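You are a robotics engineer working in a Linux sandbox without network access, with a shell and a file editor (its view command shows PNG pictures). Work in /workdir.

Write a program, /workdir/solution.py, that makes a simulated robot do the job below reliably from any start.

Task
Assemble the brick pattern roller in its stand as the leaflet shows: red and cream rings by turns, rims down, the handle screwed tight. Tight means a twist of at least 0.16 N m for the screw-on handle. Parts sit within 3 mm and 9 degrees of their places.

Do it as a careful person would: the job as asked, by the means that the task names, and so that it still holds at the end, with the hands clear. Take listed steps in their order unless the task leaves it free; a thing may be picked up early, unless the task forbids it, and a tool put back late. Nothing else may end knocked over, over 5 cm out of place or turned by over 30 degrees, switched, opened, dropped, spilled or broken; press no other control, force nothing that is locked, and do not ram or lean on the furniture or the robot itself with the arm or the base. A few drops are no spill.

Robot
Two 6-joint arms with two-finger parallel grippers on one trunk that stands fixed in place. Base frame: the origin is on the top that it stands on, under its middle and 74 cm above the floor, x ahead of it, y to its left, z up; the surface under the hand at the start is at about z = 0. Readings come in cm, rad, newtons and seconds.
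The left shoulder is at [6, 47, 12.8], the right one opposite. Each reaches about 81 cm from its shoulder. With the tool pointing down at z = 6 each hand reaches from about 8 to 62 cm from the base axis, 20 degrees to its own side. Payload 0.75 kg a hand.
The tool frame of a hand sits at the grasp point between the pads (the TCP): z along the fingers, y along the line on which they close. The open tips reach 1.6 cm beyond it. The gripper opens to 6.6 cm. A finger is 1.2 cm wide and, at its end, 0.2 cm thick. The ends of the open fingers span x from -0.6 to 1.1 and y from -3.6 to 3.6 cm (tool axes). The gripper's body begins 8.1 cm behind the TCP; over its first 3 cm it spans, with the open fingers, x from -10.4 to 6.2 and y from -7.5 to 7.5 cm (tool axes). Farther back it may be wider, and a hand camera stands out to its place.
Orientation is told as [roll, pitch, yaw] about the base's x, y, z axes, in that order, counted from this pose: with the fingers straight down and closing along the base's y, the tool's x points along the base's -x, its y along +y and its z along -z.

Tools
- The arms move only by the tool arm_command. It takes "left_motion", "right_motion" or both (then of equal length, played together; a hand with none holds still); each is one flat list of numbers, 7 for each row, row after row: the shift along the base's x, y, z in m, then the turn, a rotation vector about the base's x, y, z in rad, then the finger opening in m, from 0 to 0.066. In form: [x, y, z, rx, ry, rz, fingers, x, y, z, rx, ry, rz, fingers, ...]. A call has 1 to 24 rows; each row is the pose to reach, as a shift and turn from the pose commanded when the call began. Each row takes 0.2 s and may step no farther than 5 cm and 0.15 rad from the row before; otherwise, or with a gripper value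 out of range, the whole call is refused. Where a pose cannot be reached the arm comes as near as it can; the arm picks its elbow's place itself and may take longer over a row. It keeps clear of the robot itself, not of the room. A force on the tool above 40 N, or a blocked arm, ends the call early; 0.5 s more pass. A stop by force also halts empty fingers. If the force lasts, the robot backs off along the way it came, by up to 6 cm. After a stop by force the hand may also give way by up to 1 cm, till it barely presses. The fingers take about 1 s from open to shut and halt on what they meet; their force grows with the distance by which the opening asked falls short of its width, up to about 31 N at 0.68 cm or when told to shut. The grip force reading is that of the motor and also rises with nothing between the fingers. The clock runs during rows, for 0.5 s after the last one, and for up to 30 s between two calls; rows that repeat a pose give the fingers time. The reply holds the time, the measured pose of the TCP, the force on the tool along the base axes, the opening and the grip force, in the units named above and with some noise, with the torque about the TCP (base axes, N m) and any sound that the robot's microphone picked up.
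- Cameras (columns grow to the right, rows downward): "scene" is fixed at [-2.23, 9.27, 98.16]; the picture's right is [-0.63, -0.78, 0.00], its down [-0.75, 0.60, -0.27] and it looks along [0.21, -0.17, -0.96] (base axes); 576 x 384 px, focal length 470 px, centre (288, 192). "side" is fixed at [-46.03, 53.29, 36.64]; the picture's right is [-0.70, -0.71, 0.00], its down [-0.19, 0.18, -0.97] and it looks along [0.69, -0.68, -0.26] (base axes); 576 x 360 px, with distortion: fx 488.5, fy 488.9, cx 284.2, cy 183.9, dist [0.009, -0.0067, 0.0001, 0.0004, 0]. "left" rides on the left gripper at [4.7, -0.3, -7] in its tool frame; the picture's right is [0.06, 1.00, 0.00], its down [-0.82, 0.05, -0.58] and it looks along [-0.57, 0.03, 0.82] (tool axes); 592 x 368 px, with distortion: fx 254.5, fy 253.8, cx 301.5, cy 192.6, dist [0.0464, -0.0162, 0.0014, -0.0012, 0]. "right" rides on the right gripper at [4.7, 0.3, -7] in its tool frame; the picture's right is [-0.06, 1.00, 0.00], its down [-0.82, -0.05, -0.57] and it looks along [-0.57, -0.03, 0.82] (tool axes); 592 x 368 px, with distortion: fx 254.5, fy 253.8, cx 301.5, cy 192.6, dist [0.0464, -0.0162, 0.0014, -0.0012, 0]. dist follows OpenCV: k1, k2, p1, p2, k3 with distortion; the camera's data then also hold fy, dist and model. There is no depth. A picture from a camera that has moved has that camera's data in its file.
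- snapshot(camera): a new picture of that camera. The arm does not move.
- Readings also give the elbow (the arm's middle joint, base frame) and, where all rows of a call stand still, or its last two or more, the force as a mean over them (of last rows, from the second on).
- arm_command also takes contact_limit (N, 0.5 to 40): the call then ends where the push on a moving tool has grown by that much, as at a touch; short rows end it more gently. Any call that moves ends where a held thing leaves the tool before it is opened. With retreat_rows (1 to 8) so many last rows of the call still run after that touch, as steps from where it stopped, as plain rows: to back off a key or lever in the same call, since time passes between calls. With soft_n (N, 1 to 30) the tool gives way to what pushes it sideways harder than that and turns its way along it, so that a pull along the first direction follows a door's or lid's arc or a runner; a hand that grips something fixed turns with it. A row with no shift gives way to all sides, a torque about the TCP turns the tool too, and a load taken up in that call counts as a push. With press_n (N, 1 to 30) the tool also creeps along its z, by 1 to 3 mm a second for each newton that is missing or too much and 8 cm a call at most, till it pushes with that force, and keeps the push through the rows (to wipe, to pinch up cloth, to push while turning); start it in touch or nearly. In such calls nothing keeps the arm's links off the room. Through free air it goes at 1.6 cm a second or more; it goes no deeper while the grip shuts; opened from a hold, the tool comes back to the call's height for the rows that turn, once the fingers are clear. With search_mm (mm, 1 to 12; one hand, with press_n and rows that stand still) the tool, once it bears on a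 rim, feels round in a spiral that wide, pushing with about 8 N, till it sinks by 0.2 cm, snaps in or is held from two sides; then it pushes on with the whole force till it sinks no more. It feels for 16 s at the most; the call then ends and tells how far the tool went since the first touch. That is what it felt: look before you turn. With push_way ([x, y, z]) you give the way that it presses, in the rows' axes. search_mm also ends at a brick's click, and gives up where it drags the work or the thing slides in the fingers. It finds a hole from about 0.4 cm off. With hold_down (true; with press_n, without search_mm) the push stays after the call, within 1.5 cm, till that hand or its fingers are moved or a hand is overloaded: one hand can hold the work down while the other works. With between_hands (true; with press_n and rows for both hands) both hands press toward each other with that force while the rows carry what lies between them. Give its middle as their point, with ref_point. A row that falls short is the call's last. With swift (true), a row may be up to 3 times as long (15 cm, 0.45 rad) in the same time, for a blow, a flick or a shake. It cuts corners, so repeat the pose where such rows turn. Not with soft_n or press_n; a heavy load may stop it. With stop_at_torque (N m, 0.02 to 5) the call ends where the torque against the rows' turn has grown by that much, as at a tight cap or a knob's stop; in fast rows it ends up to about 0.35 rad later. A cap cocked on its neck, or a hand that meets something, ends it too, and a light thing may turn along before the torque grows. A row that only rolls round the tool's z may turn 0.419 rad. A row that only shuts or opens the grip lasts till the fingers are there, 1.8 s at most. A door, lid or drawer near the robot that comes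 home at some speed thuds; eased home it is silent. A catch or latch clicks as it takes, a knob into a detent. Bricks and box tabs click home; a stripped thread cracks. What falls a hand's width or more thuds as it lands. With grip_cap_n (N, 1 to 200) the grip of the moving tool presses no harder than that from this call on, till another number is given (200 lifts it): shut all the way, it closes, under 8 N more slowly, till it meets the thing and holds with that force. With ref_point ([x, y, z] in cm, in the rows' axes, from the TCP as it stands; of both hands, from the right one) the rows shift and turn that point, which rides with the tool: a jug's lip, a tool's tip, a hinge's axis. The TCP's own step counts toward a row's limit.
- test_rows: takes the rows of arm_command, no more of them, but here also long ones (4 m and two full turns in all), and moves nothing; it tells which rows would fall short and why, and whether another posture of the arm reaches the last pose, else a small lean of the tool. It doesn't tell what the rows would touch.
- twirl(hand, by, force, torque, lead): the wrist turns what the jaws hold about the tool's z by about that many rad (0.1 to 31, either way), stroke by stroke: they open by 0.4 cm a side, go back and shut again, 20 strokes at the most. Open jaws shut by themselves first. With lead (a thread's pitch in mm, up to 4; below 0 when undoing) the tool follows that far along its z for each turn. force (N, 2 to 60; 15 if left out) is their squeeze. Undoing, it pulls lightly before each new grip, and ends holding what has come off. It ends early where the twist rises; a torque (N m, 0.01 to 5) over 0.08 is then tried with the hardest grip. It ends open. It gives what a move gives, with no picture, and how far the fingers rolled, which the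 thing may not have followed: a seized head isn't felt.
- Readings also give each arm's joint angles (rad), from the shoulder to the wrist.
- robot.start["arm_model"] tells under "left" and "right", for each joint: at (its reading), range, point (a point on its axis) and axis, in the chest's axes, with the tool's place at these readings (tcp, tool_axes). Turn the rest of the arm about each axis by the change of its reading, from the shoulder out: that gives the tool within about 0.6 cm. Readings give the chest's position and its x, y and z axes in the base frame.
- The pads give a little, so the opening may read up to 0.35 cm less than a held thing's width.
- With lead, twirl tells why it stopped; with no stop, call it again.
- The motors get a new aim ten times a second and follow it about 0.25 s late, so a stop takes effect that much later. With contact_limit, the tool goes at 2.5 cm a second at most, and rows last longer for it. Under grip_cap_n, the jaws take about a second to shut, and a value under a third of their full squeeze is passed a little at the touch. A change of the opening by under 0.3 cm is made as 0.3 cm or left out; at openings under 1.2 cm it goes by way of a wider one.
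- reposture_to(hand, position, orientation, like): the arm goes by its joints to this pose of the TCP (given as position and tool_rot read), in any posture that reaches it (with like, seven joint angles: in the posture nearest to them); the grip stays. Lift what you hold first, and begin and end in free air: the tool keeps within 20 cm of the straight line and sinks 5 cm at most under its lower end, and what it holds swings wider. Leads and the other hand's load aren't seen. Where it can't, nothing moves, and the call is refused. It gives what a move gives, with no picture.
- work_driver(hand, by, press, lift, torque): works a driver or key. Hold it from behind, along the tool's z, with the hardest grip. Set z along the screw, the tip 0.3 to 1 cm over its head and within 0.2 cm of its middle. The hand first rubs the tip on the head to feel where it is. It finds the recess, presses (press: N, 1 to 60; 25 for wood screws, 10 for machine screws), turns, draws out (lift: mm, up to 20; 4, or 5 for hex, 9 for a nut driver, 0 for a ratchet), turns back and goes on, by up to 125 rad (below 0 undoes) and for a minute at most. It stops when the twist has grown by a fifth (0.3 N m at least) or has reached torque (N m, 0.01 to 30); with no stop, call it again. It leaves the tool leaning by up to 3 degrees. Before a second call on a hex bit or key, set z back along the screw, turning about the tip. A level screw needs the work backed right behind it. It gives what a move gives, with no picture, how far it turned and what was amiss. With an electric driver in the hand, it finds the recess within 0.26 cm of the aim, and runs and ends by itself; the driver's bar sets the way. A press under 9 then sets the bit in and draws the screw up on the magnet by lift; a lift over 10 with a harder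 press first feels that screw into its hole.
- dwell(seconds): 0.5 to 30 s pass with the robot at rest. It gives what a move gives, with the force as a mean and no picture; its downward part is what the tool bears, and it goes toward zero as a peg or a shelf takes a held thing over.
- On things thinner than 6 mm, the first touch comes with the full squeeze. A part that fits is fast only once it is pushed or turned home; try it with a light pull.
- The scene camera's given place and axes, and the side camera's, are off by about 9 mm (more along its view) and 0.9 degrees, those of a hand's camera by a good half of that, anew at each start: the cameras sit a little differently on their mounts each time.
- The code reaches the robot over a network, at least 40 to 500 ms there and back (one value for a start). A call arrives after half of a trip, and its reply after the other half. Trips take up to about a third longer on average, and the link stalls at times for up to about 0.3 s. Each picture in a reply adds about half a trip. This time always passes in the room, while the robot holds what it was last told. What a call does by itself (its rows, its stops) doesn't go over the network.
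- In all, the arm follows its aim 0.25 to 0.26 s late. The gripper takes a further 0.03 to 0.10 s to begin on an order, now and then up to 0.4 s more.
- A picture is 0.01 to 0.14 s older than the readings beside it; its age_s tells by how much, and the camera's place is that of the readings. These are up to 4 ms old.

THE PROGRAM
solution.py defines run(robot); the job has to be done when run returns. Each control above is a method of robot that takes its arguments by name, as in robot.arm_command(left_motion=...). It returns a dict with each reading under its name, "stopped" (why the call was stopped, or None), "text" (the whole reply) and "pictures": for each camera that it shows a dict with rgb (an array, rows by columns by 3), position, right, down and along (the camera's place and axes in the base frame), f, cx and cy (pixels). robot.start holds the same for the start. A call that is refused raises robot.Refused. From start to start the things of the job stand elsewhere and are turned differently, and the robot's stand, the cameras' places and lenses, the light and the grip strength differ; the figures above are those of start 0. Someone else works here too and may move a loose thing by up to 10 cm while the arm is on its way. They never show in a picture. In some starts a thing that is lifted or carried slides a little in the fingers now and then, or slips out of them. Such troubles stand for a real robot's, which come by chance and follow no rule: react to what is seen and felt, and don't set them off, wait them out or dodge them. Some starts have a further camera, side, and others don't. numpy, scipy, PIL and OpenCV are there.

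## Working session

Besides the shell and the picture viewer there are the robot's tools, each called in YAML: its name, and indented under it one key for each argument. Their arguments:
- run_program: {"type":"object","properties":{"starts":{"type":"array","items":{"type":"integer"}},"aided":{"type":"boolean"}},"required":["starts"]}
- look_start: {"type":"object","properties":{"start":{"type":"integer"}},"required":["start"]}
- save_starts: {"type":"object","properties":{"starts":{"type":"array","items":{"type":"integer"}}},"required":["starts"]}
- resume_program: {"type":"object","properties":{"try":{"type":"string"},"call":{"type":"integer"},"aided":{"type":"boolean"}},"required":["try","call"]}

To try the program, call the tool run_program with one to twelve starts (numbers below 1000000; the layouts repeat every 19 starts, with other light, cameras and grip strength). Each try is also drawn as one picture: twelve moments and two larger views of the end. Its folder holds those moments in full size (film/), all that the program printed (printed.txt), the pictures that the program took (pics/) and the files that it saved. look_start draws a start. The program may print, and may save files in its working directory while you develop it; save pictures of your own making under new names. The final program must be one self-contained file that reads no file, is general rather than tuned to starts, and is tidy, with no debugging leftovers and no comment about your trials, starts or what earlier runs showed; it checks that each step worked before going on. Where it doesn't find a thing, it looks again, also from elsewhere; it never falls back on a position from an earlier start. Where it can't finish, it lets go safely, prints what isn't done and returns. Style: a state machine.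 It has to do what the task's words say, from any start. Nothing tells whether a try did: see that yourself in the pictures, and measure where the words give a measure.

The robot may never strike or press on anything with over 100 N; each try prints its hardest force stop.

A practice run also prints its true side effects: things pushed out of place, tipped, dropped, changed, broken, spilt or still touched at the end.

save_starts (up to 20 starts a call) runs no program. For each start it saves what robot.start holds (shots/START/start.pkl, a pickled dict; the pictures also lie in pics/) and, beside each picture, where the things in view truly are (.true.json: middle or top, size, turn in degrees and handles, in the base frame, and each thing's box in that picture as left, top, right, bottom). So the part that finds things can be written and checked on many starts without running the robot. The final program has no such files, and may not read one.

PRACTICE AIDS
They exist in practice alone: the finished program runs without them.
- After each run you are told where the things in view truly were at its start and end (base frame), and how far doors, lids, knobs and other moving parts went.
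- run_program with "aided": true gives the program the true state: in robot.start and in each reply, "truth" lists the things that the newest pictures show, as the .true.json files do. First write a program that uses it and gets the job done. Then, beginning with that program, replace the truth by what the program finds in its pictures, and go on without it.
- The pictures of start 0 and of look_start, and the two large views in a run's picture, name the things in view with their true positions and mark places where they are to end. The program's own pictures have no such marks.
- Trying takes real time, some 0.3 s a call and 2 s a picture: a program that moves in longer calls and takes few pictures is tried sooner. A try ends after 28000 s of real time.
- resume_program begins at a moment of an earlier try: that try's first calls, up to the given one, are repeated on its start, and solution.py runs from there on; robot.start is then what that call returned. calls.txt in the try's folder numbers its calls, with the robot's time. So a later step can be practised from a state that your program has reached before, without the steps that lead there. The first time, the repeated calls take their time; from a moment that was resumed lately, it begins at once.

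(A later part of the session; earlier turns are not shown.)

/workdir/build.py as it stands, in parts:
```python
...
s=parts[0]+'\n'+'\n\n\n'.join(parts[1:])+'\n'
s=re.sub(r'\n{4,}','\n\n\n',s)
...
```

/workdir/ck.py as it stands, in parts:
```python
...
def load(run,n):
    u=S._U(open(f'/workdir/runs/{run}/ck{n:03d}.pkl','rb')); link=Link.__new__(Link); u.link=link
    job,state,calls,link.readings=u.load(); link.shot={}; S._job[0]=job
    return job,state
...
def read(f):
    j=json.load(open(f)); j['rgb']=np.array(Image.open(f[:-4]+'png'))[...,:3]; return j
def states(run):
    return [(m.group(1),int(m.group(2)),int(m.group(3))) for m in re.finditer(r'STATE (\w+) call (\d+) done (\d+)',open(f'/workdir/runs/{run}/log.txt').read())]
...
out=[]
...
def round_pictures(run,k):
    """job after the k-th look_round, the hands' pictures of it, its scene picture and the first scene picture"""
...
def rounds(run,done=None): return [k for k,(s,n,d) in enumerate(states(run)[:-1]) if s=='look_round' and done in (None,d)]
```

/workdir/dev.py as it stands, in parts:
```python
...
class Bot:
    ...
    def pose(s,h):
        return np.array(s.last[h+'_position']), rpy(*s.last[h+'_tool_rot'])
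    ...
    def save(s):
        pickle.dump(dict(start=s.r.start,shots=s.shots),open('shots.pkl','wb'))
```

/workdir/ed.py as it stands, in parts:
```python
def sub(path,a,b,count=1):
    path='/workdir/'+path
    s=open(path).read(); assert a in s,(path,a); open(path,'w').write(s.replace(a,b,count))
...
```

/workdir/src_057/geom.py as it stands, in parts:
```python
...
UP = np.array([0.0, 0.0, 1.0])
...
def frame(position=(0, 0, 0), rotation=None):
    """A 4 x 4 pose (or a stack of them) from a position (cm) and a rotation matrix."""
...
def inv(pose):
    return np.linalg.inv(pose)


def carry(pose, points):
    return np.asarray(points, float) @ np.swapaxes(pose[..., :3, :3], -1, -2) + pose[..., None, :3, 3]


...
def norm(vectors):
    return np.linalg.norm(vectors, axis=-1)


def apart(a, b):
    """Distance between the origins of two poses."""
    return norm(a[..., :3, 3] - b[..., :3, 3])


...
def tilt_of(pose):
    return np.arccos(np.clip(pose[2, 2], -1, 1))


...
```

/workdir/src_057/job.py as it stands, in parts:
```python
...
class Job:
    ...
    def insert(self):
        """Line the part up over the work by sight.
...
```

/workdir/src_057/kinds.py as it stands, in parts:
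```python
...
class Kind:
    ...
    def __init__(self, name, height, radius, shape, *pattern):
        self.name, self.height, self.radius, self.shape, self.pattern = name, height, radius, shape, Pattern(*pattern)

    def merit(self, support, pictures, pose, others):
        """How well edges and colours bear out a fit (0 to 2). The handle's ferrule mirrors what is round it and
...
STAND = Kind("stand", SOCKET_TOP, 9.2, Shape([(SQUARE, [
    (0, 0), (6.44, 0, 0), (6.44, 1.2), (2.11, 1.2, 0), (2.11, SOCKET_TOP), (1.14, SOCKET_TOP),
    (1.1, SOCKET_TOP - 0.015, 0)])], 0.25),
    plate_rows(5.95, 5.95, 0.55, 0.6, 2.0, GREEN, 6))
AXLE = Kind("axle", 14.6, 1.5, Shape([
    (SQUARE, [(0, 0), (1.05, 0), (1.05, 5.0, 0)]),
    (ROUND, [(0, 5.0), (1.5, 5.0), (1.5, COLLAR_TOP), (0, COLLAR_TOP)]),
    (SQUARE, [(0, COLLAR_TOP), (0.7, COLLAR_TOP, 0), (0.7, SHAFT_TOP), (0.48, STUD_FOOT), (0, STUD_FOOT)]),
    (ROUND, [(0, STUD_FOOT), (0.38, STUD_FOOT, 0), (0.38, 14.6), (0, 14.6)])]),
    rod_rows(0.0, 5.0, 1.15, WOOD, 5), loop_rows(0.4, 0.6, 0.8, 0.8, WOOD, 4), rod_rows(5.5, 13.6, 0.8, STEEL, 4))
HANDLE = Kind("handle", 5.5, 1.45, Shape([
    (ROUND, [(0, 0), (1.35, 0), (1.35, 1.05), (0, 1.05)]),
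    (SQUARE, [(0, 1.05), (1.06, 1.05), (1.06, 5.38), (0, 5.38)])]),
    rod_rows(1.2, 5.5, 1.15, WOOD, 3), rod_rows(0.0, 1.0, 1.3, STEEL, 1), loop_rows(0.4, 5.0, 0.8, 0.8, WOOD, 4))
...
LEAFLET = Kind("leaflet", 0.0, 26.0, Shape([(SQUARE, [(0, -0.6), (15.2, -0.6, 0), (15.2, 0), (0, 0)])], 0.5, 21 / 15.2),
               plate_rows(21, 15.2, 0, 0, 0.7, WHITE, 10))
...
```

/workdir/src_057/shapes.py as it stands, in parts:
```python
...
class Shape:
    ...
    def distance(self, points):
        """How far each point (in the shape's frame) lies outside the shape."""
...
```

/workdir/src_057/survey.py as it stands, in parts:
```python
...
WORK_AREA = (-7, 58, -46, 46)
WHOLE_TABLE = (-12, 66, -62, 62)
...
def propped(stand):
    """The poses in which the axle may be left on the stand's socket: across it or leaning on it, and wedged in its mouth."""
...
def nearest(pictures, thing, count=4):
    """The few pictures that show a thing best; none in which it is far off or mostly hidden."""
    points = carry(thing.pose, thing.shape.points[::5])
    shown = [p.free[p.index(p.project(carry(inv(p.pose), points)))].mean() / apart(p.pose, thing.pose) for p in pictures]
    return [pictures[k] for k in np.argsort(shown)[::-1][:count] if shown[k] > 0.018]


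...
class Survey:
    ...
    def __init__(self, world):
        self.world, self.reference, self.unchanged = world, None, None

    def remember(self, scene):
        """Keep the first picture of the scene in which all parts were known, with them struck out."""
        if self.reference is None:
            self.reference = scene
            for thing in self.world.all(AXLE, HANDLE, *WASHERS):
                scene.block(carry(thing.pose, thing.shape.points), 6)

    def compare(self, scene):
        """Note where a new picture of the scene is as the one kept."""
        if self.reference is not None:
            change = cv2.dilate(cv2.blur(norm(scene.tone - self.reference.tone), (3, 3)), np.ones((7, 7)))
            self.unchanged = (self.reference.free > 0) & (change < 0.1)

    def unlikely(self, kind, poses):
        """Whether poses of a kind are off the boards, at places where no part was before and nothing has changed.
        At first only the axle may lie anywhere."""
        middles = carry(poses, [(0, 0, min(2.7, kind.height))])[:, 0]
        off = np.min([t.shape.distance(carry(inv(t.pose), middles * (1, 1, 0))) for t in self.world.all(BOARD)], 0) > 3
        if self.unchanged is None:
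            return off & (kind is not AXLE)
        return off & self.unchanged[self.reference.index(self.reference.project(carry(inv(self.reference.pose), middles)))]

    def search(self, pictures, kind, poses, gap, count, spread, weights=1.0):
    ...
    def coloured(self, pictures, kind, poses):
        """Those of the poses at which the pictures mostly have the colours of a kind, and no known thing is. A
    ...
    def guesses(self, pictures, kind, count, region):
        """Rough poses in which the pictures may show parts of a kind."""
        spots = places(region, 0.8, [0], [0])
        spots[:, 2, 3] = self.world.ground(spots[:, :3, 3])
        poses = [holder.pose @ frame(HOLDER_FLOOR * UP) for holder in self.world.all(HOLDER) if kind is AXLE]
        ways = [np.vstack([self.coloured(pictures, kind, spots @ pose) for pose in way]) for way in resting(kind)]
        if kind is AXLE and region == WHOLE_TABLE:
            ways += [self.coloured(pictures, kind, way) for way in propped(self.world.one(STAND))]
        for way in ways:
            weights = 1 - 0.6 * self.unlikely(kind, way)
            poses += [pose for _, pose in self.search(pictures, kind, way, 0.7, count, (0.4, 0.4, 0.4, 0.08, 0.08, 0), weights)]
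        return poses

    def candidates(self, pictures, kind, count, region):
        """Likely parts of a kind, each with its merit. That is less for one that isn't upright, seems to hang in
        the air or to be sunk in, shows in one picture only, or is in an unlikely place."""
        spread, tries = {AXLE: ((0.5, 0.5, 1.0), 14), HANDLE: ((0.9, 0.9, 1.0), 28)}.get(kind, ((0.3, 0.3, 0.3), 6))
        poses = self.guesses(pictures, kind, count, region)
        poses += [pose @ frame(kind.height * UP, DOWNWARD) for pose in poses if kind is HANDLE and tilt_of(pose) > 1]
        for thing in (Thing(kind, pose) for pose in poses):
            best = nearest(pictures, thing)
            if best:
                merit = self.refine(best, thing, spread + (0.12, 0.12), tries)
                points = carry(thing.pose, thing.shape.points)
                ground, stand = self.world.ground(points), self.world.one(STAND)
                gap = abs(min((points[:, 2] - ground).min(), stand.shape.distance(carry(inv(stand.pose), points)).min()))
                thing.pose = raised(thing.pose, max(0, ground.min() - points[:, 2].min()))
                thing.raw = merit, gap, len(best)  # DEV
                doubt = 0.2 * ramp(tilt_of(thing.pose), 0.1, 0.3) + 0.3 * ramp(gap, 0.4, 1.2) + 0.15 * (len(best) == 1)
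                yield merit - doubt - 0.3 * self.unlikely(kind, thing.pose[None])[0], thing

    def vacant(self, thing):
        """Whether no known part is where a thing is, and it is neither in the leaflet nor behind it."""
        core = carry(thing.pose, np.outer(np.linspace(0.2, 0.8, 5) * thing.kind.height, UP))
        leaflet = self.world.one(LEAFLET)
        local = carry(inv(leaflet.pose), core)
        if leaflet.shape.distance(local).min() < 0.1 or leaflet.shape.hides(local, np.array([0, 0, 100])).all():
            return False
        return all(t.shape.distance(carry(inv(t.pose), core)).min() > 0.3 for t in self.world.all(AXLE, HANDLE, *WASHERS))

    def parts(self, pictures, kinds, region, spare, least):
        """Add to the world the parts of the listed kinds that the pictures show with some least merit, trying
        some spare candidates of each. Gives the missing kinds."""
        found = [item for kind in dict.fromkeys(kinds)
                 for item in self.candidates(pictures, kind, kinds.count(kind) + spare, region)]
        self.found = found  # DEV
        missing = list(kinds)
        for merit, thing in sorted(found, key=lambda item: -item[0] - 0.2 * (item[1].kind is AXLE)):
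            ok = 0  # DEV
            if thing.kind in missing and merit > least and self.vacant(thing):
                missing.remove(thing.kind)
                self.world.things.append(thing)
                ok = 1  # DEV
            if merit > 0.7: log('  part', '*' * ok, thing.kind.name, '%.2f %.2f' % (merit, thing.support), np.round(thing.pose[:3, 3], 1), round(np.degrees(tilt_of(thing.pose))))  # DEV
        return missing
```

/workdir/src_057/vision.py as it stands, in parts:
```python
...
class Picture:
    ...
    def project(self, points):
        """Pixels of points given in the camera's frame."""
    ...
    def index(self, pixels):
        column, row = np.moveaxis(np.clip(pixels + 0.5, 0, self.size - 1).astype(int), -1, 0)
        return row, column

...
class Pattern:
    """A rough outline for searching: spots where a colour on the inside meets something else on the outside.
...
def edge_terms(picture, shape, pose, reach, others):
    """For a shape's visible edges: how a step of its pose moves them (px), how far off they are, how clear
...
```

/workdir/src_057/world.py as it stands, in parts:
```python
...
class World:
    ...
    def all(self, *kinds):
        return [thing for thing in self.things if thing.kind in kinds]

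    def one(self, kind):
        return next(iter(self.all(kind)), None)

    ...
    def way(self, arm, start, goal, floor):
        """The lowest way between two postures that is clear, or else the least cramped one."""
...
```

View /workdir/v/a.png

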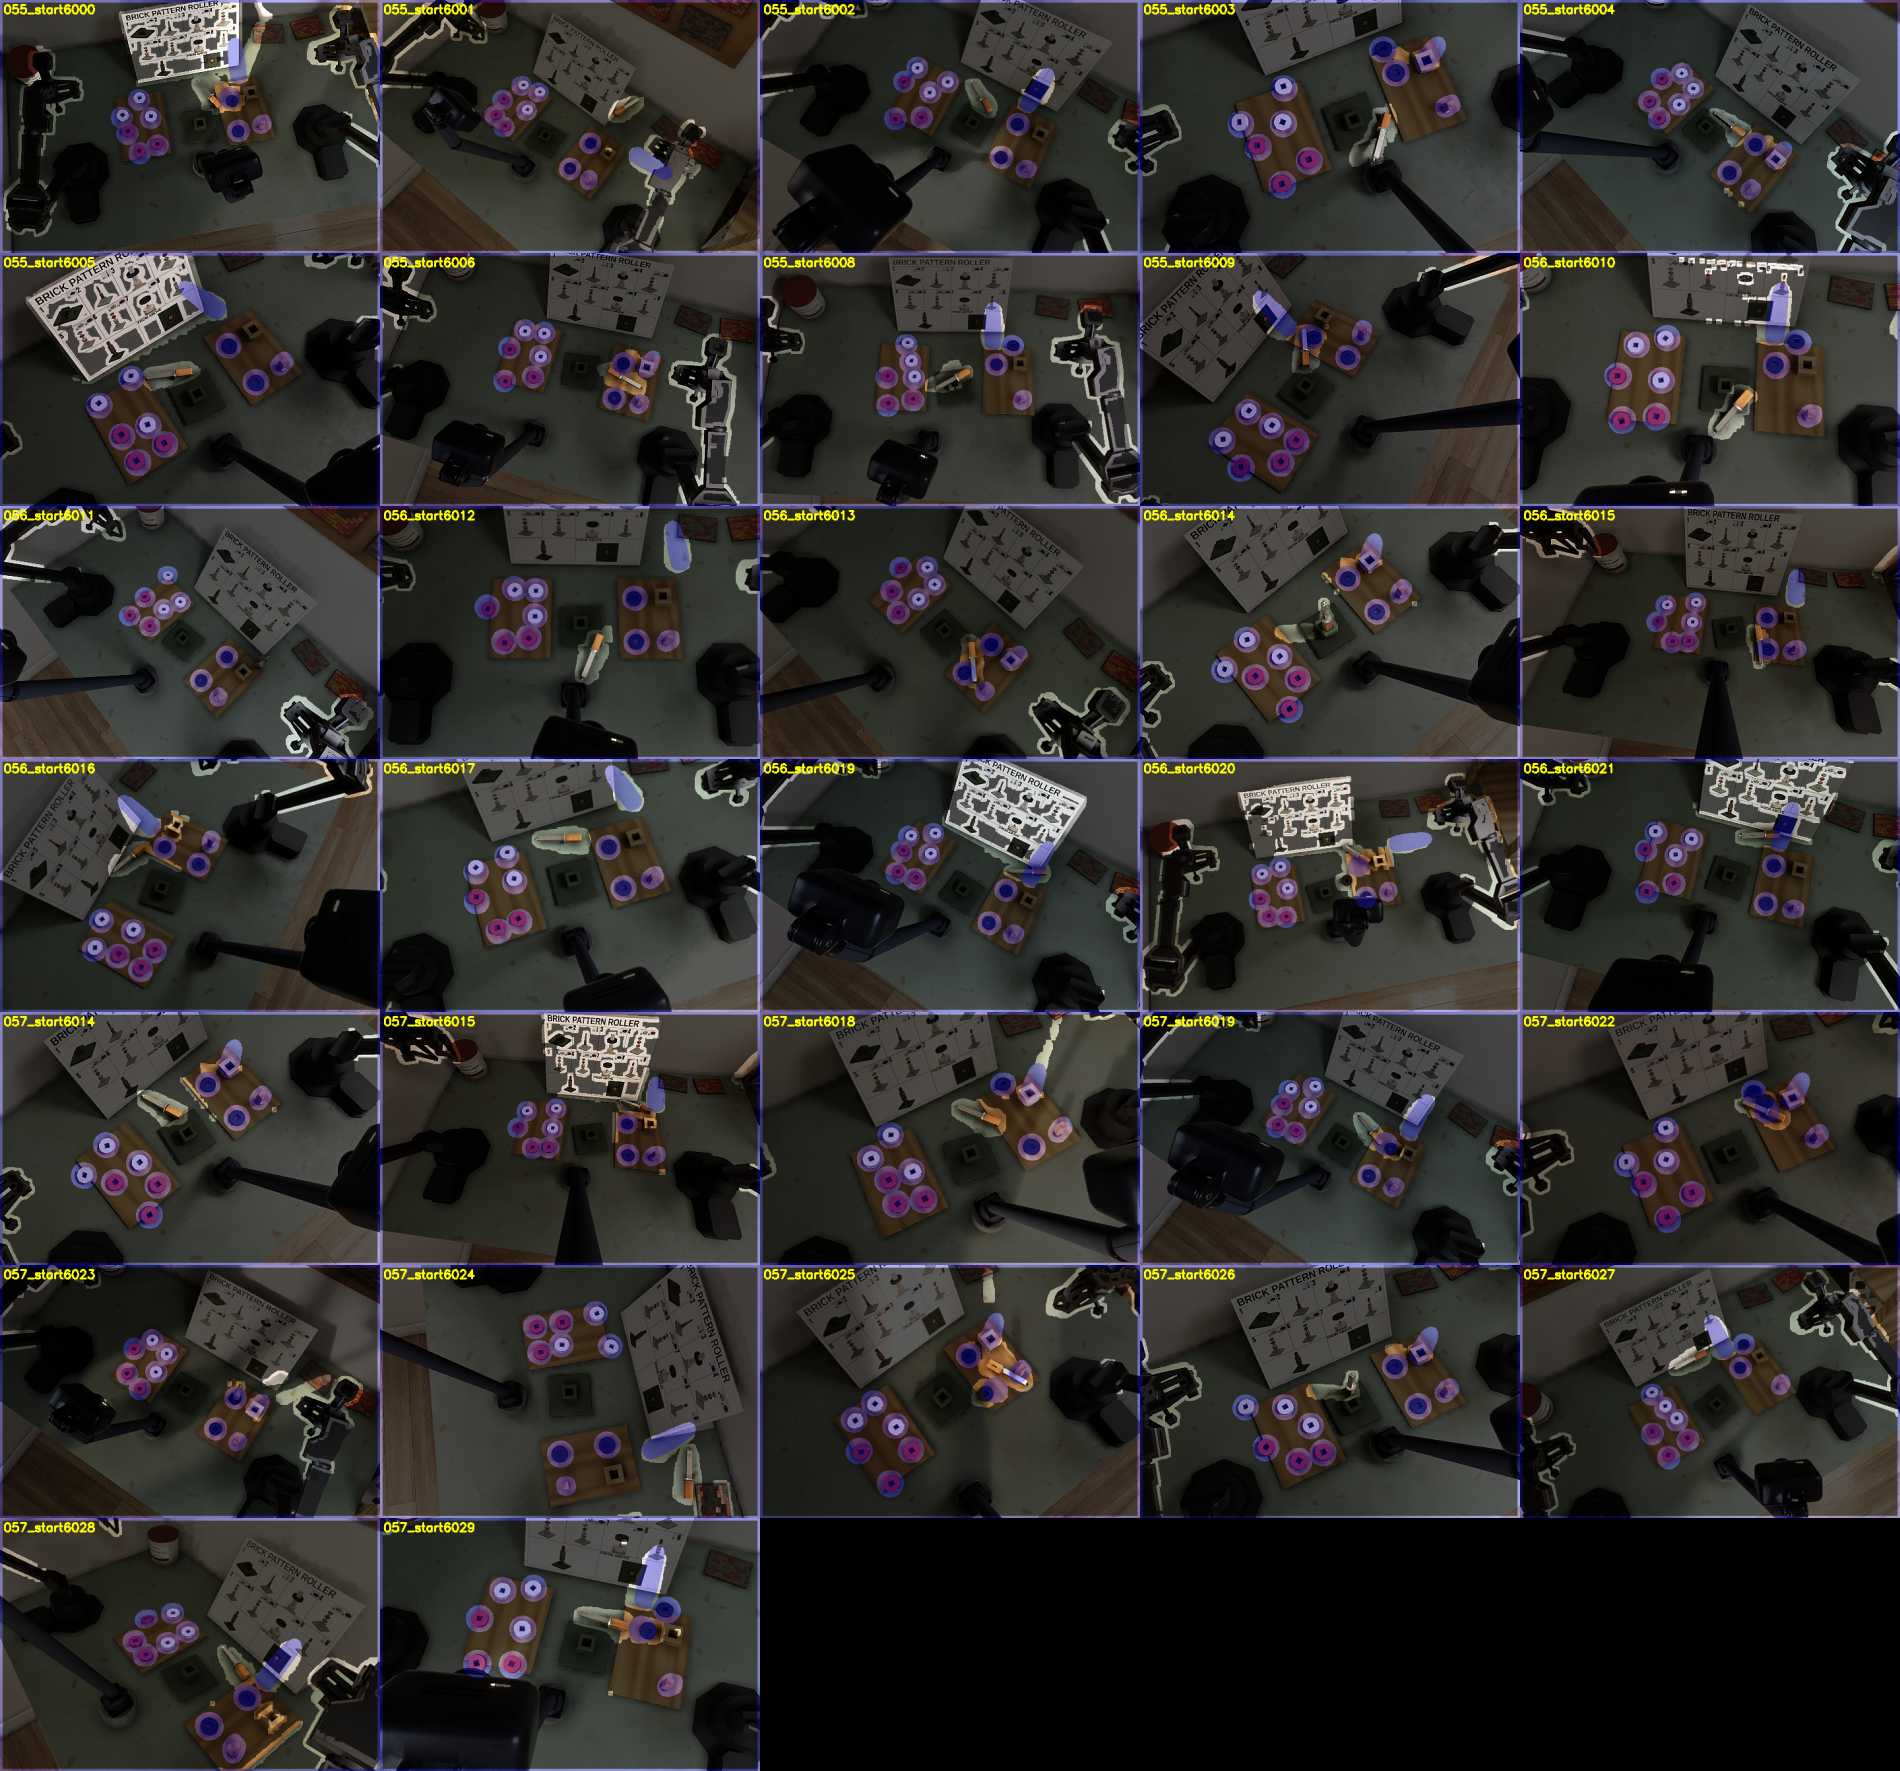

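```bash
cd /workdir && export OMP_NUM_THREADS=1 && cat ed.py && python - <<'E'
import sys; sys.path.insert(0,'/workdir')
p='/workdir/src/survey.py'; s=open(p).read()
def rep(a,b):
    global s
    assert s.count(a)==1,(s.count(a),a); s=s.replace(a,b)
rep("self.world, self.reference, self.unchanged = world, None, None","self.world, self.reference, self.changed = world, None, None")
rep('''        """Note where a new picture of the scene is as the one kept."""''','''        """Note where a new picture of the scene differs from the one kept."""''')
rep('''            change = cv2.dilate(cv2.blur(norm(scene.tone - self.reference.tone), (3, 3)), np.ones((7, 7)))
            self.unchanged = (self.reference.free > 0) & (change < 0.1)
''','''            self.changed = cv2.dilate(cv2.blur(norm(scene.tone - self.reference.tone), (3, 3)), np.ones((7, 7))) > 0.1

    def in_scene(self, points):
        return self.reference.index(self.reference.project(carry(inv(self.reference.pose), points)))
''')
rep('''        if self.unchanged is None:
            return off & (kind is not AXLE)
        return off & self.unchanged[self.reference.index(self.reference.project(carry(inv(self.reference.pose), middles)))]
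''','''        if self.changed is None:
            return off & (kind is not AXLE)
        return off & (self.reference.free > self.changed)[self.in_scene(middles)]
''')
rep('''            ways += [self.coloured(pictures, kind, way) for way in propped(self.world.one(STAND))]
''','''            ways += [self.coloured(pictures, kind, way) for way in propped(self.world.one(STAND))]
        if self.changed is not None and region == WHOLE_TABLE:
            ways.append(np.vstack([way[self.changed[self.in_scene(carry(way, kind.core))].all(1)] for way in ways]))
''')
rep('''        core = carry(thing.pose, np.outer(np.linspace(0.2, 0.8, 5) * thing.kind.height, UP))
        leaflet = self.world.one(LEAFLET)
''','''        core, leaflet = carry(thing.pose, thing.kind.core), self.world.one(LEAFLET)
''')
open(p,'w').write(s)
p='/workdir/src/kinds.py'; s=open(p).read()
rep('''name, height, radius, shape, Pattern(*pattern)
''','''name, height, radius, shape, Pattern(*pattern)
        self.core = np.outer(np.linspace(0.2, 0.8, 5) * height, UP)
''')
open(p,'w').write(s)
E
grep -n "def carry" -A8 src/geom.py; python build.py && cat > t46.py <<'E'
from ck import *
import sys,time
for run in sys.argv[1:]:
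    j0,_=load(run,states(run)[1][1])
    job,pics,scene,first=round_pictures(run,rounds(run,0)[0]); sv=job.survey; w=job.world
    sv.reference=sv.changed=None; sv.world=j0.world; sv.remember(first); sv.world=w; sv.compare(scene)
    w.things=[t for t in w.things if t.kind is not AXLE]; out.clear(); t0=time.time()
    G=sv.guesses([scene],AXLE,2,WHOLE_TABLE)
    missing=sv.parts(pics,[AXLE],WHOLE_TABLE,9,0.7)
    A=w.all(AXLE)
    print(run,'%.0fs'%(time.time()-t0),'missing',len(missing),'|'.join(o[6:] for o in out[:3]),[t.pose[:3,2].round(2) for t in A],'scene guesses',len(G),[[round(apart(carry(g,[(0,0,7)])[0][None]@np.eye(3)@np.zeros((3,3)) if 0 else frame(carry(g,[(0,0,7)])[0]),frame(carry(t.pose,[(0,0,7)])[0]))) for g in G] for t in A],flush=True)
E
timeout 570 python t46.py 057_start6025 057_start6024 057_start6022 055_start6008 056_start6014
```

```text
def sub(path,a,b,count=1):
    path='/workdir/'+path
    s=open(path).read(); assert a in s,(path,a); open(path,'w').write(s.replace(a,b,count))
def between(path,a,b,new):
    """replace from the start of a up to (not including) b; b=None: to the end"""
    path='/workdir/'+path
    s=open(path).read(); i=s.index(a); j=s.index(b,i) if b else len(s); open(path,'w').write(s[:i]+new+s[j:])
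70:def carry(pose, points):
71-    return np.asarray(points, float) @ np.swapaxes(pose[..., :3, :3], -1, -2) + pose[..., None, :3, 3]
72-
73-
74-def nudge(pose, step):
75-    """The pose, shifted by step[:3] and turned by step[3:] in its own axes."""
76-    return pose @ frame(step[..., :3], rot(step[..., 3:]))
77-
78-
2156 lines
057_start6025 68s missing 0  * axle 0.82 0.64 [ 29.7 -27.3   2.8] 95 [array([-0.9 , -0.43, -0.09])] scene guesses 11 [[13, 51, 36, 10, 12, 34, 6, 19, 19, 13, 13]]
057_start6024 48s missing 1   axle 0.95 0.63 [ 44.7 -37.9   2.1] 96|  axle 0.95 0.63 [ 44.7 -37.9   2.1] 96 [] scene guesses 11 []
057_start6022 37s missing 0  * axle 0.87 0.58 [ 20.2 -17.3   2.8] 96|  axle 0.87 0.58 [ 20.2 -17.3   2.8] 96 [array([ 0.78,  0.62, -0.11])] scene guesses 9 [[11, 27, 33, 25, 10, 8, 16, 1, 2]]
055_start6008 56s missing 0  * axle 0.99 0.59 [ 26.  -13.2   7.2] 101|  axle 0.99 0.59 [ 26.  -13.2   7.2] 101|  axle 0.99 0.59 [ 26.  -13.2   7.2] 101 [array([-0.47,  0.86, -0.19])] scene guesses 11 [[26, 26, 10, 2, 32, 10, 13, 1, 2, 1, 2]]
056_start6014 56s missing 0  * axle 0.83 0.64 [ 45.2 -47.3   2.6] 97 [array([ 0.22, -0.97, -0.12])] scene guesses 12 [[39, 63, 48, 65, 91, 73, 45, 64, 67, 64, 64, 63]]
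```

```bash
cd /workdir && export OMP_NUM_THREADS=1 && cat > t47.py <<'E'
from ck import *
import sys,time
tiles=[]
for run in sys.argv[1:]:
    j0,_=load(run,states(run)[1][1])
    job,pics,scene,first=round_pictures(run,rounds(run,0)[0]); sv=job.survey; w=job.world
    sv.reference=sv.changed=None; sv.world=j0.world; sv.remember(first); sv.world=w; sv.compare(scene)
    print([(t.kind.name,t.pose[:3,3].round(1),round(np.degrees(tilt_of(t.pose)))) for t in w.all(HANDLE,STAND,LEAFLET)])
    w.things=[t for t in w.things if t.kind is not AXLE]; out.clear(); t0=time.time()
    missing=sv.parts(pics,[AXLE],WHOLE_TABLE,9,0.7)
    F=sorted(sv.found,key=lambda x:-x[0])
    for m,t in F[:6]: print(round(m,2),np.round(t.raw,2),t.pose[:3,3].round(1),t.pose[:3,2].round(2))
    for m,t in F[:4]:
        p=nearest(pics,t)[0]; im=p.rgb.copy(); edge_terms(p,t.shape,t.pose,2,())
        im=cv2.resize(im,None,fx=2,fy=2)
        for u,v in p.drawn: cv2.circle(im,(int(2*u+1),int(2*v+1)),1,(0,255,255),-1)
        x,y=(2*p.drawn.mean(0)).astype(int)+200; tiles.append(np.pad(im,((200,200),(200,200),(0,0)))[y-200:y+200,x-200:x+200])
Image.fromarray(np.vstack([np.hstack(tiles[i:i+4]) for i in range(0,len(tiles),4)])).save('/workdir/v/a.png')
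E
timeout 570 python t47.py 057_start6024 056_start6014; grep -E "part |TROUBLE" runs/057_start6024/log.txt | sed -n 12,45p | cut -c1-120
```

```text
[('stand', array([17.7, -2. , -0.1]), 0), ('leaflet', array([46.7,  1. , 13.8]), 60), ('handle', array([ 46.5, -32.2,   1.3]), 85)]
0.92 [1.12 0.12 4.  ] [ 44.8 -37.8   2. ] [ 0.31  0.95 -0.09]
0.78 [0.98 0.06 4.  ] [ 45.  -37.9   1.8] [ 0.24  0.97 -0.04]
0.61 [0.81 0.17 4.  ] [ 46.  -33.    1.8] [ 0.05 -1.   -0.05]
0.61 [0.81 0.14 2.  ] [ 52.8 -53.9   0.9] [-0.38 -0.35  0.86]
0.58 [0.78 0.03 4.  ] [ 46.  -32.3   2.3] [-0.01 -0.99 -0.11]
0.53 [0.76 0.5  2.  ] [ 47.4 -53.4   0.5] [-0.32 -0.16  0.93]
[('stand', array([16.4,  1. , -0.2]), 0), ('leaflet', array([44.8, -4.7, 13.7]), 60), ('handle', array([ 10.5, -23.2,   0.8]), 1)]
0.73 [1.05 0.72 2.  ] [ 46.1 -46.5   1.9] [ 0.04 -1.    0.07]
0.66 [1.  1.1 4. ] [16.3  1.   3.8] [ 0.16 -0.06  0.99]
0.59 [1.03 0.64 1.  ] [ 46.7 -59.    1.9] [-0.23  0.96  0.15]
0.53 [0.88 0.31 1.  ] [ 46.7 -49.1   3.2] [ 0.04 -0.98 -0.19]
0.53 [0.97 0.65 1.  ] [ 50.7 -45.4   2.9] [ 0.27 -0.95 -0.15]
0.4 [0.7  1.23 4.  ] [16.2  1.1  2.1] [0.04 0.1  0.99]
64   part * red ring 1.07 0.50 [11.1 13.2  1.2] 10
103 TROUBLE the axle lay awkwardly -> set_down
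166 TROUBLE the axle slipped out of the fingers -> check
175 TROUBLE the axle is not to be seen on the work -> look_round
258   part * end disc 1.36 0.66 [ 25.8 -19.1   1. ] 4
258   part * red ring 1.36 0.63 [19.9 22.1  0.9] 2
258   part  red ring 1.36 0.63 [19.9 22.1  0.9] 2
258   part * end disc 1.32 0.65 [ 11.8 -19.1   1. ] 2
258   part * red ring 1.27 0.60 [11.4 13.2  0.9] 2
258   part * cream ring 1.24 0.53 [18.4 14.4  1. ] 4
258   part * red ring 1.21 0.54 [11.4 22.2  0.9] 1
258   part  red ring 1.21 0.54 [11.4 22.2  0.9] 1
258   part * cream ring 1.17 0.49 [31.6 23.1  0.8] 4
258   part * cream ring 1.16 0.60 [33.4 11.2  0.9] 14
258   part * handle 1.13 0.66 [ 46.5 -32.2   1.3] 85
258   part  axle 0.92 0.56 [ 44.9 -38.    1.5] 90
258   part  handle 1.10 0.57 [ 11.8 -28.1   0.9] 1
258   part  axle 0.84 0.56 [ 44.2 -39.1   2. ] 96
258   part  handle 0.93 0.60 [ 44.9 -37.5   1.4] 92
258   part  handle 0.81 0.51 [ 45.  -38.9   1.3] 89
362   part  axle 0.83 0.56 [ 44.7 -37.9   2.1] 95
401 TROUBLE the axle is not to be seen on the work -> look_round
462   part * end disc 1.42 0.68 [ 11.8 -19.2   0.9] 2
462   part * cream ring 1.39 0.63 [31.4 23.2  1.1] 2
462   part * cream ring 1.36 0.60 [18.3 14.4  1.1] 2
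462   part * red ring 1.33 0.61 [20.  22.2  1. ] 5
462   part * axle 1.13 0.76 [ 44.5 -37.7   2.2] 94
462   part  red ring 1.33 0.61 [20.  22.2  1. ] 5
462   part * red ring 1.32 0.62 [11.3 13.2  1. ] 1
462   part * red ring 1.29 0.62 [11.3 22.2  1. ] 4
462   part * cream ring 1.25 0.67 [33.4 11.2  0.9] 15
462   part * end disc 1.25 0.58 [ 25.7 -19.1   0.9] 3
462   part  red ring 1.25 0.63 [11.4 22.3  0.8] 1
462   part * handle 1.11 0.60 [ 11.8 -28.2   0.8] 2
```

View /workdir/v/a.png

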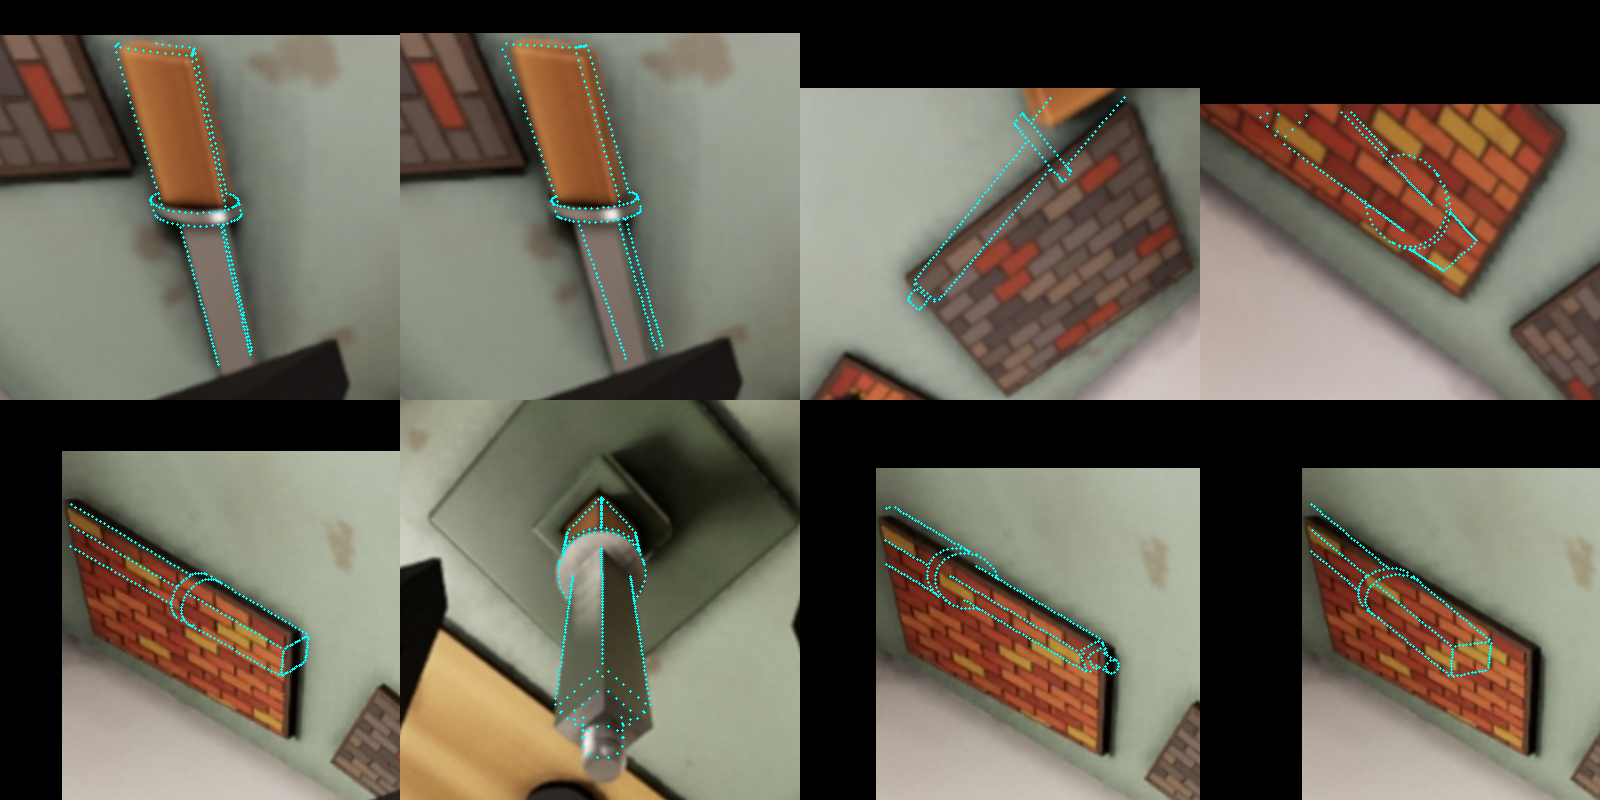

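```bash
cd /workdir && export OMP_NUM_THREADS=1 && python - <<'E'
import sys; sys.path.insert(0,'/workdir')
from ed import *
sub('src/survey.py','''                gap = abs(min((points[:, 2] - ground).min(), stand.shape.distance(carry(inv(stand.pose), points)).min()))
''','''                from_stand = max(0, stand.shape.distance(carry(inv(stand.pose), points)).min())
                gap = abs(min((points[:, 2] - ground).min(), from_stand))
''')
sub('src/survey.py','-item[0] - 0.2 * (item[1].kind is AXLE)','-item[0] - 0.35 * (item[1].kind is AXLE)')
E
python build.py && cat > t48.py <<'E'
from ck import *
import sys,time,glob
for d in sorted(glob.glob('/workdir/runs/05[567]_start*')):
    run=os.path.basename(d); R=rounds(run,0)
    if not R: continue
    j0,_=load(run,states(run)[1][1])
    job,pics,scene,first=round_pictures(run,R[0]); sv=job.survey; w=job.world
    sv.reference=sv.changed=None; sv.world=j0.world; sv.remember(first); sv.world=w; sv.compare(scene)
    old=w.all(AXLE); w.things=[t for t in w.things if t.kind not in (AXLE,HANDLE)]; out.clear(); t0=time.time()
    missing=sv.parts(pics[:18],[AXLE,HANDLE],WORK_AREA,9,0.8); n=[m.name for m in missing]
    missing=sv.parts(pics,missing,WHOLE_TABLE,9,0.7)
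    print(run,len(R),'%.0fs'%(time.time()-t0),n,len(missing),'|'.join(o[8:] for o in out if '*' in o),'was',[t.pose[:3,3].round(1).tolist() for t in old],flush=True)
E
python t48.py > /tmp/t48.txt 2>&1; cat /tmp/t48.txt
```

```text
2157 lines
Still running in the background as job /tmp/bash_jobs.1000/63748338ca4b (pid 16256).
```

```bash
cd /workdir && grep -n "TROUBLE\|force\|TEXT" runs/057_start6023/log.txt | cut -c1-220 | head -30; grep -n "TROUBLE\|force\|TEXT" runs/057_start6027/log.txt | cut -c1-220 | head -30
```

```text
99:132 TROUBLE the axle slipped out of the fingers -> check
114:146 TROUBLE the axle is not to be seen on the work -> look_round
770:725 TROUBLE the red ring is not as it was seen -> look_round
1090:1004   TEXT arm_command heard: thud
1102:1016 TROUBLE the handle slipped out of the fingers -> check
1115:1028 TROUBLE the handle is not to be seen on the work -> look_round
1191:1163   TEXT arm_command stopped in row 2 (right hand): the force on the tool passed its limit at 43 N (the readings are from after the stop); the commanded pose is now the measured one
1194:1164 TROUBLE the fingers did not get round the handle -> choose
1206:1176   TEXT arm_command stopped in row 3 (right hand): the force on the tool passed its limit at 40 N (the readings are from after the stop); the commanded pose is now the measured one
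1209:1178 TROUBLE the fingers did not get round the handle -> choose
1229:1193 TROUBLE the handle lay awkwardly -> set_down
1331:1286 TROUBLE the handle did not take the thread -> carry
1784:1739   TEXT arm_command right hand out of reach, approached as far as the arm can: row 1 (row 1: the arm can't take that pose from this posture; short by 0.0 cm and 0.052 rad)
91:138   TEXT arm_command heard: thud
103:151 TROUBLE the axle slipped out of the fingers -> check
113:156 TROUBLE the axle is not to be seen on the work -> look_round
188:249 TROUBLE no axle is within sight and reach -> look_round
254:360 TROUBLE no axle is within sight and reach -> look_round
337:502   TEXT arm_command stopped in row 1 (right hand): the force on the tool passed its limit at 40 N (the readings are from after the stop); the commanded pose is now the measured one
403:551 TROUBLE the axle did not go on -> carry
457:577 TROUBLE the axle did not go on -> carry
514:604 TROUBLE the axle did not go on -> carry
580:639 TROUBLE the axle did not go on -> carry
1357:1156   TEXT arm_command heard: thud
1369:1168 TROUBLE the handle slipped out of the fingers -> check
1382:1180 TROUBLE the handle is not to be seen on the work -> look_round
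1443:1305 TROUBLE the handle is not as it was seen -> look_round
```

```bash
cd /workdir && sed -n 1170,1232p runs/057_start6023/log.txt | sed 's/  */ /g' | cut -c1-190; echo; sed -n 320,345p runs/057_start6027/log.txt | sed 's/  */ /g' | cut -c1-190
```

```text
1117 part handle 0.78 0.66 [ 25.2 -29.1 1. ] 8
1117 STATE choose call 625 done 9
1117 STATE pick call 625 done 9
1117 plan handle 12.4 right lean 120 [14.12 -6.596 2.993] [ 1.09 0.105 2.067 0.762 0.938 -2.532]
1117 travel right height 0 margin 0.00 True [ 1.09 0.105 2.067 0.762 0.938 -2.532]
1152 miss right [-2. -2. -1. -6. 3. 4.] lead [ 2. -3. -0. 6. -4. -3.]
1152 look handle 1.16 0.64 [ 0.177 -0.393 -0.15 -0.003 0.021 -0.018]
1152 pic 79 pick
1154 miss right [-14. -5. 3. -2. -4. -2.] lead [ 2. -3. -0. 6. -4. -3.]
1154 settle 0 [ 0.498 0.033 -0.365 0.008 0.011 0.007]
1156 miss right [ 4. -3. 1. 1. 0. -5.] lead [ 12. -24. -17. -2. 5. 5.]
1157 miss right [ -5. -6. -9. 10. -2. -34.] lead [ 9. -0. -3. 8. -1. -1.]
1157 settle 1 [ 0.121 -0.648 -0.414 0.021 0.005 -0.032]
1158 miss right [-1. 8. -9. -3. 2. -1.] lead [ -2. -22. -18. -2. 4. 8.]
1159 miss right [-9. -8. -9. 3. -0. -9.] lead [13. 4. 4. 0. 1. 15.]
1159 settle 2 [ 0.259 -0.57 -0.548 0.019 0.008 -0.009]
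1160 miss right [-1. -8. 3. -1. 3. 9.] lead [ -2. -27. -11. 0. 3. 9.]
1161 miss right [ -2. -10. -6. 3. -0. -9.] lead [19. 8. 10. -2. 1. 15.]
1161 settle end [-0.033 -0.513 -0.432 0.015 0.005 -0.014]
1161 look handle 1.14 0.62 [ 0.016 -0.102 -0.111 -0.001 0.002 -0.019]
1161 pic 80 pick
1163 TEXT arm_command stopped in row 2 (right hand): the force on the tool passed its limit at 43 N (the readings are from after the stop); the commanded pose is now the measured one
1163 held back [ 0.438 -0.834 -2.728 0.029 0.021 -0.062]
1164 miss right [ 8. 8. -2. -2. 1. 27.] lead [ -1. -22. -13. 1. 0. 3.]
1164 TROUBLE the fingers did not get round the handle -> choose
1164 STATE choose call 638 done 9
1164 STATE pick call 638 done 9
1164 plan handle 13.2 right lean 120 [14.439 -6.126 2.832] [1.07 0.126 2.068 0.785 0.904 0.538]
1164 travel right height 0 margin 0.00 True [1.07 0.126 2.068 0.785 0.904 0.538]
1172 miss right [17. 19. -4. -9. 3. 2.] lead [ 20. 14. -13. -4. 1. 3.]
1172 look handle 1.47 0.74 [-0.136 0.084 0.334 0.008 0.016 0.042]
1172 pic 81 pick
1174 miss right [-26. -3. -0. -2. 10. 1.] lead [ 2. -3. -17. 6. -4. 5.]
1174 held back [-0.758 -0.171 -0.568 -0.006 -0.004 0.02 ]
1174 look handle 1.36 0.68 [ 0.007 -0.033 -0.074 0.006 0.01 0.013]
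1174 pic 82 pick
1176 TEXT arm_command stopped in row 3 (right hand): the force on the tool passed its limit at 40 N (the readings are from after the stop); the commanded pose is now the measured one
1176 held back [-1.513 0.383 -2.482 -0.043 -0.023 -0.009]
1178 miss right [ 8. -2. 7. -2. -10. 16.] lead [ -2. -24. -17. -2. 5. 5.]
1178 TROUBLE the fingers did not get round the handle -> choose
1178 STATE choose call 645 done 9
1178 STATE pick call 645 done 9
1178 plan handle 16.0 right lean 110 [14.167 -6.16 2.937] [ 1.249 0.011 2.101 0.49 0.761 -2.186]
1178 travel right height 0 margin 0.00 True [ 1.249 0.011 2.101 0.49 0.761 -2.186]
1186 miss right [ 4. -2. 1. -6. -9. 0.] lead [ 2. -24. -0. -2. -4. -3.]
1186 look handle 1.13 0.58 [ 0.146 -0.111 -0.258 -0.017 -0.022 -0.029]
1186 pic 83 pick
1188 miss right [ 4. 1. 2. -6. -9. 3.] lead [ 2. -3. -0. 6. -4. -3.]
1188 settle 0 [ 0.019 0.011 0.112 0.001 0.007 -0.005]
1188 look handle 1.00 0.56 [ 0.039 0.017 -0.025 -0.003 -0. -0.003]
1188 pic 84 pick
1190 miss right [-3. -5. 0. -5. -2. 7.] lead [ -0. -4. -17. 10. 2. -5.]
1190 settle 0 [ 0.168 -0.096 -0.184 0.005 0.006 0.004]
1190 at grasp [ 0.168 -0.096 -0.184 0.005 0.006 0.004]
1192 gripped 2.11
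1193 miss right [ 2. 2. 3. -4. -9. 2.] lead [ 2. -24. -17. -2. 5. 5.]
1193 STATE inspect call 654 done 9
1193 slid? 0.63 0.63 [ 0.458 -0.167 -0.032 0.009 -0.159 -0.009]
1193 in hand 0.63 [ 0.461 -0.168 -0.03 0.009 -0.159 -0.01 ] width 2.21
1193 TROUBLE the handle lay awkwardly -> set_down
1193 STATE set_down call 655 done 9
1193 spots 10248 80 [(7.00848875150598, 1317), (7.098854854395052, 1315), (7.280260860692071, 1092)] [[ 0.863 -0.498 -0.09 ] [ 31.844 -34.036 2.125]]
1193 travel right height 12 margin 0.00 True [ 0.411 -0.098 2.139 -0.082 1.036 0.97 ]

461 part handle 0.82 0.49 [42.6 -9.4 2.2] 93
461 part handle 0.78 0.52 [ 42.8 -15.4 2.7] 97
461 part handle 0.73 0.47 [ 43.1 -14.9 1.7] 90
461 STATE choose call 191 done 0
461 STATE pick call 191 done 0
461 plan axle 12.4 right lean 80 [ 42.825 -15.058 2.059] [ 1.066 0.67 1.149 -0.509 1.324 -0.357]
461 travel right height 0 margin 0.00 True [ 1.066 0.67 1.149 -0.509 1.324 -0.357]
496 miss right [ 7. -9. 26. 1. -14. 9.] lead [ 2. -3. -17. -2. -4. -3.]
496 look axle 1.28 0.71 [-0.441 -0.124 0.259 0.005 0.076 -0.166]
496 pic 6 pick
498 miss right [ 1. -7. 13. 8. -9. 4.] lead [ 2. -3. -0. -2. -4. 5.]
498 settle 0 [ 0.039 0.271 -0.025 -0.008 -0.006 0.002]
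498 look axle 1.16 0.67 [ 0.492 -0.051 -0.042 0.008 0.002 -0.031]
498 pic 7 pick
500 miss right [ 20. -13. -5. 2. 27. -29.] lead [ -2. -0. -10. -8. 2. 2.]
500 held back [-0.124 0.128 -1.321 0.006 0.002 -0.032]
500 at grasp [-0.124 0.128 -1.321 0.006 0.002 -0.032]
502 TEXT arm_command stopped in row 1 (right hand): the force on the tool passed its limit at 40 N (the readings are from after the stop); the commanded pose is now the measured one
504 gripped 1.34
506 miss right [ 1. -3. 10. 13. -5. -5.] lead [ -2. -24. -17. 6. 5. -3.]
506 STATE inspect call 200 done 0
506 slid? 0.54 0.52 [ 0.011 0.141 -0.981 -0.026 -0.031 -0.021]
506 in hand 0.54 [-0.163 0.151 -0.101 -0.027 -0.01 -0.042] width 1.34
506 STATE carry call 201 done 0
506 route 1.8445383820644734
506 travel right height 25 margin 0.00 True [ 0.753 0.027 2.358 1.832 1.076 -2.414]
```

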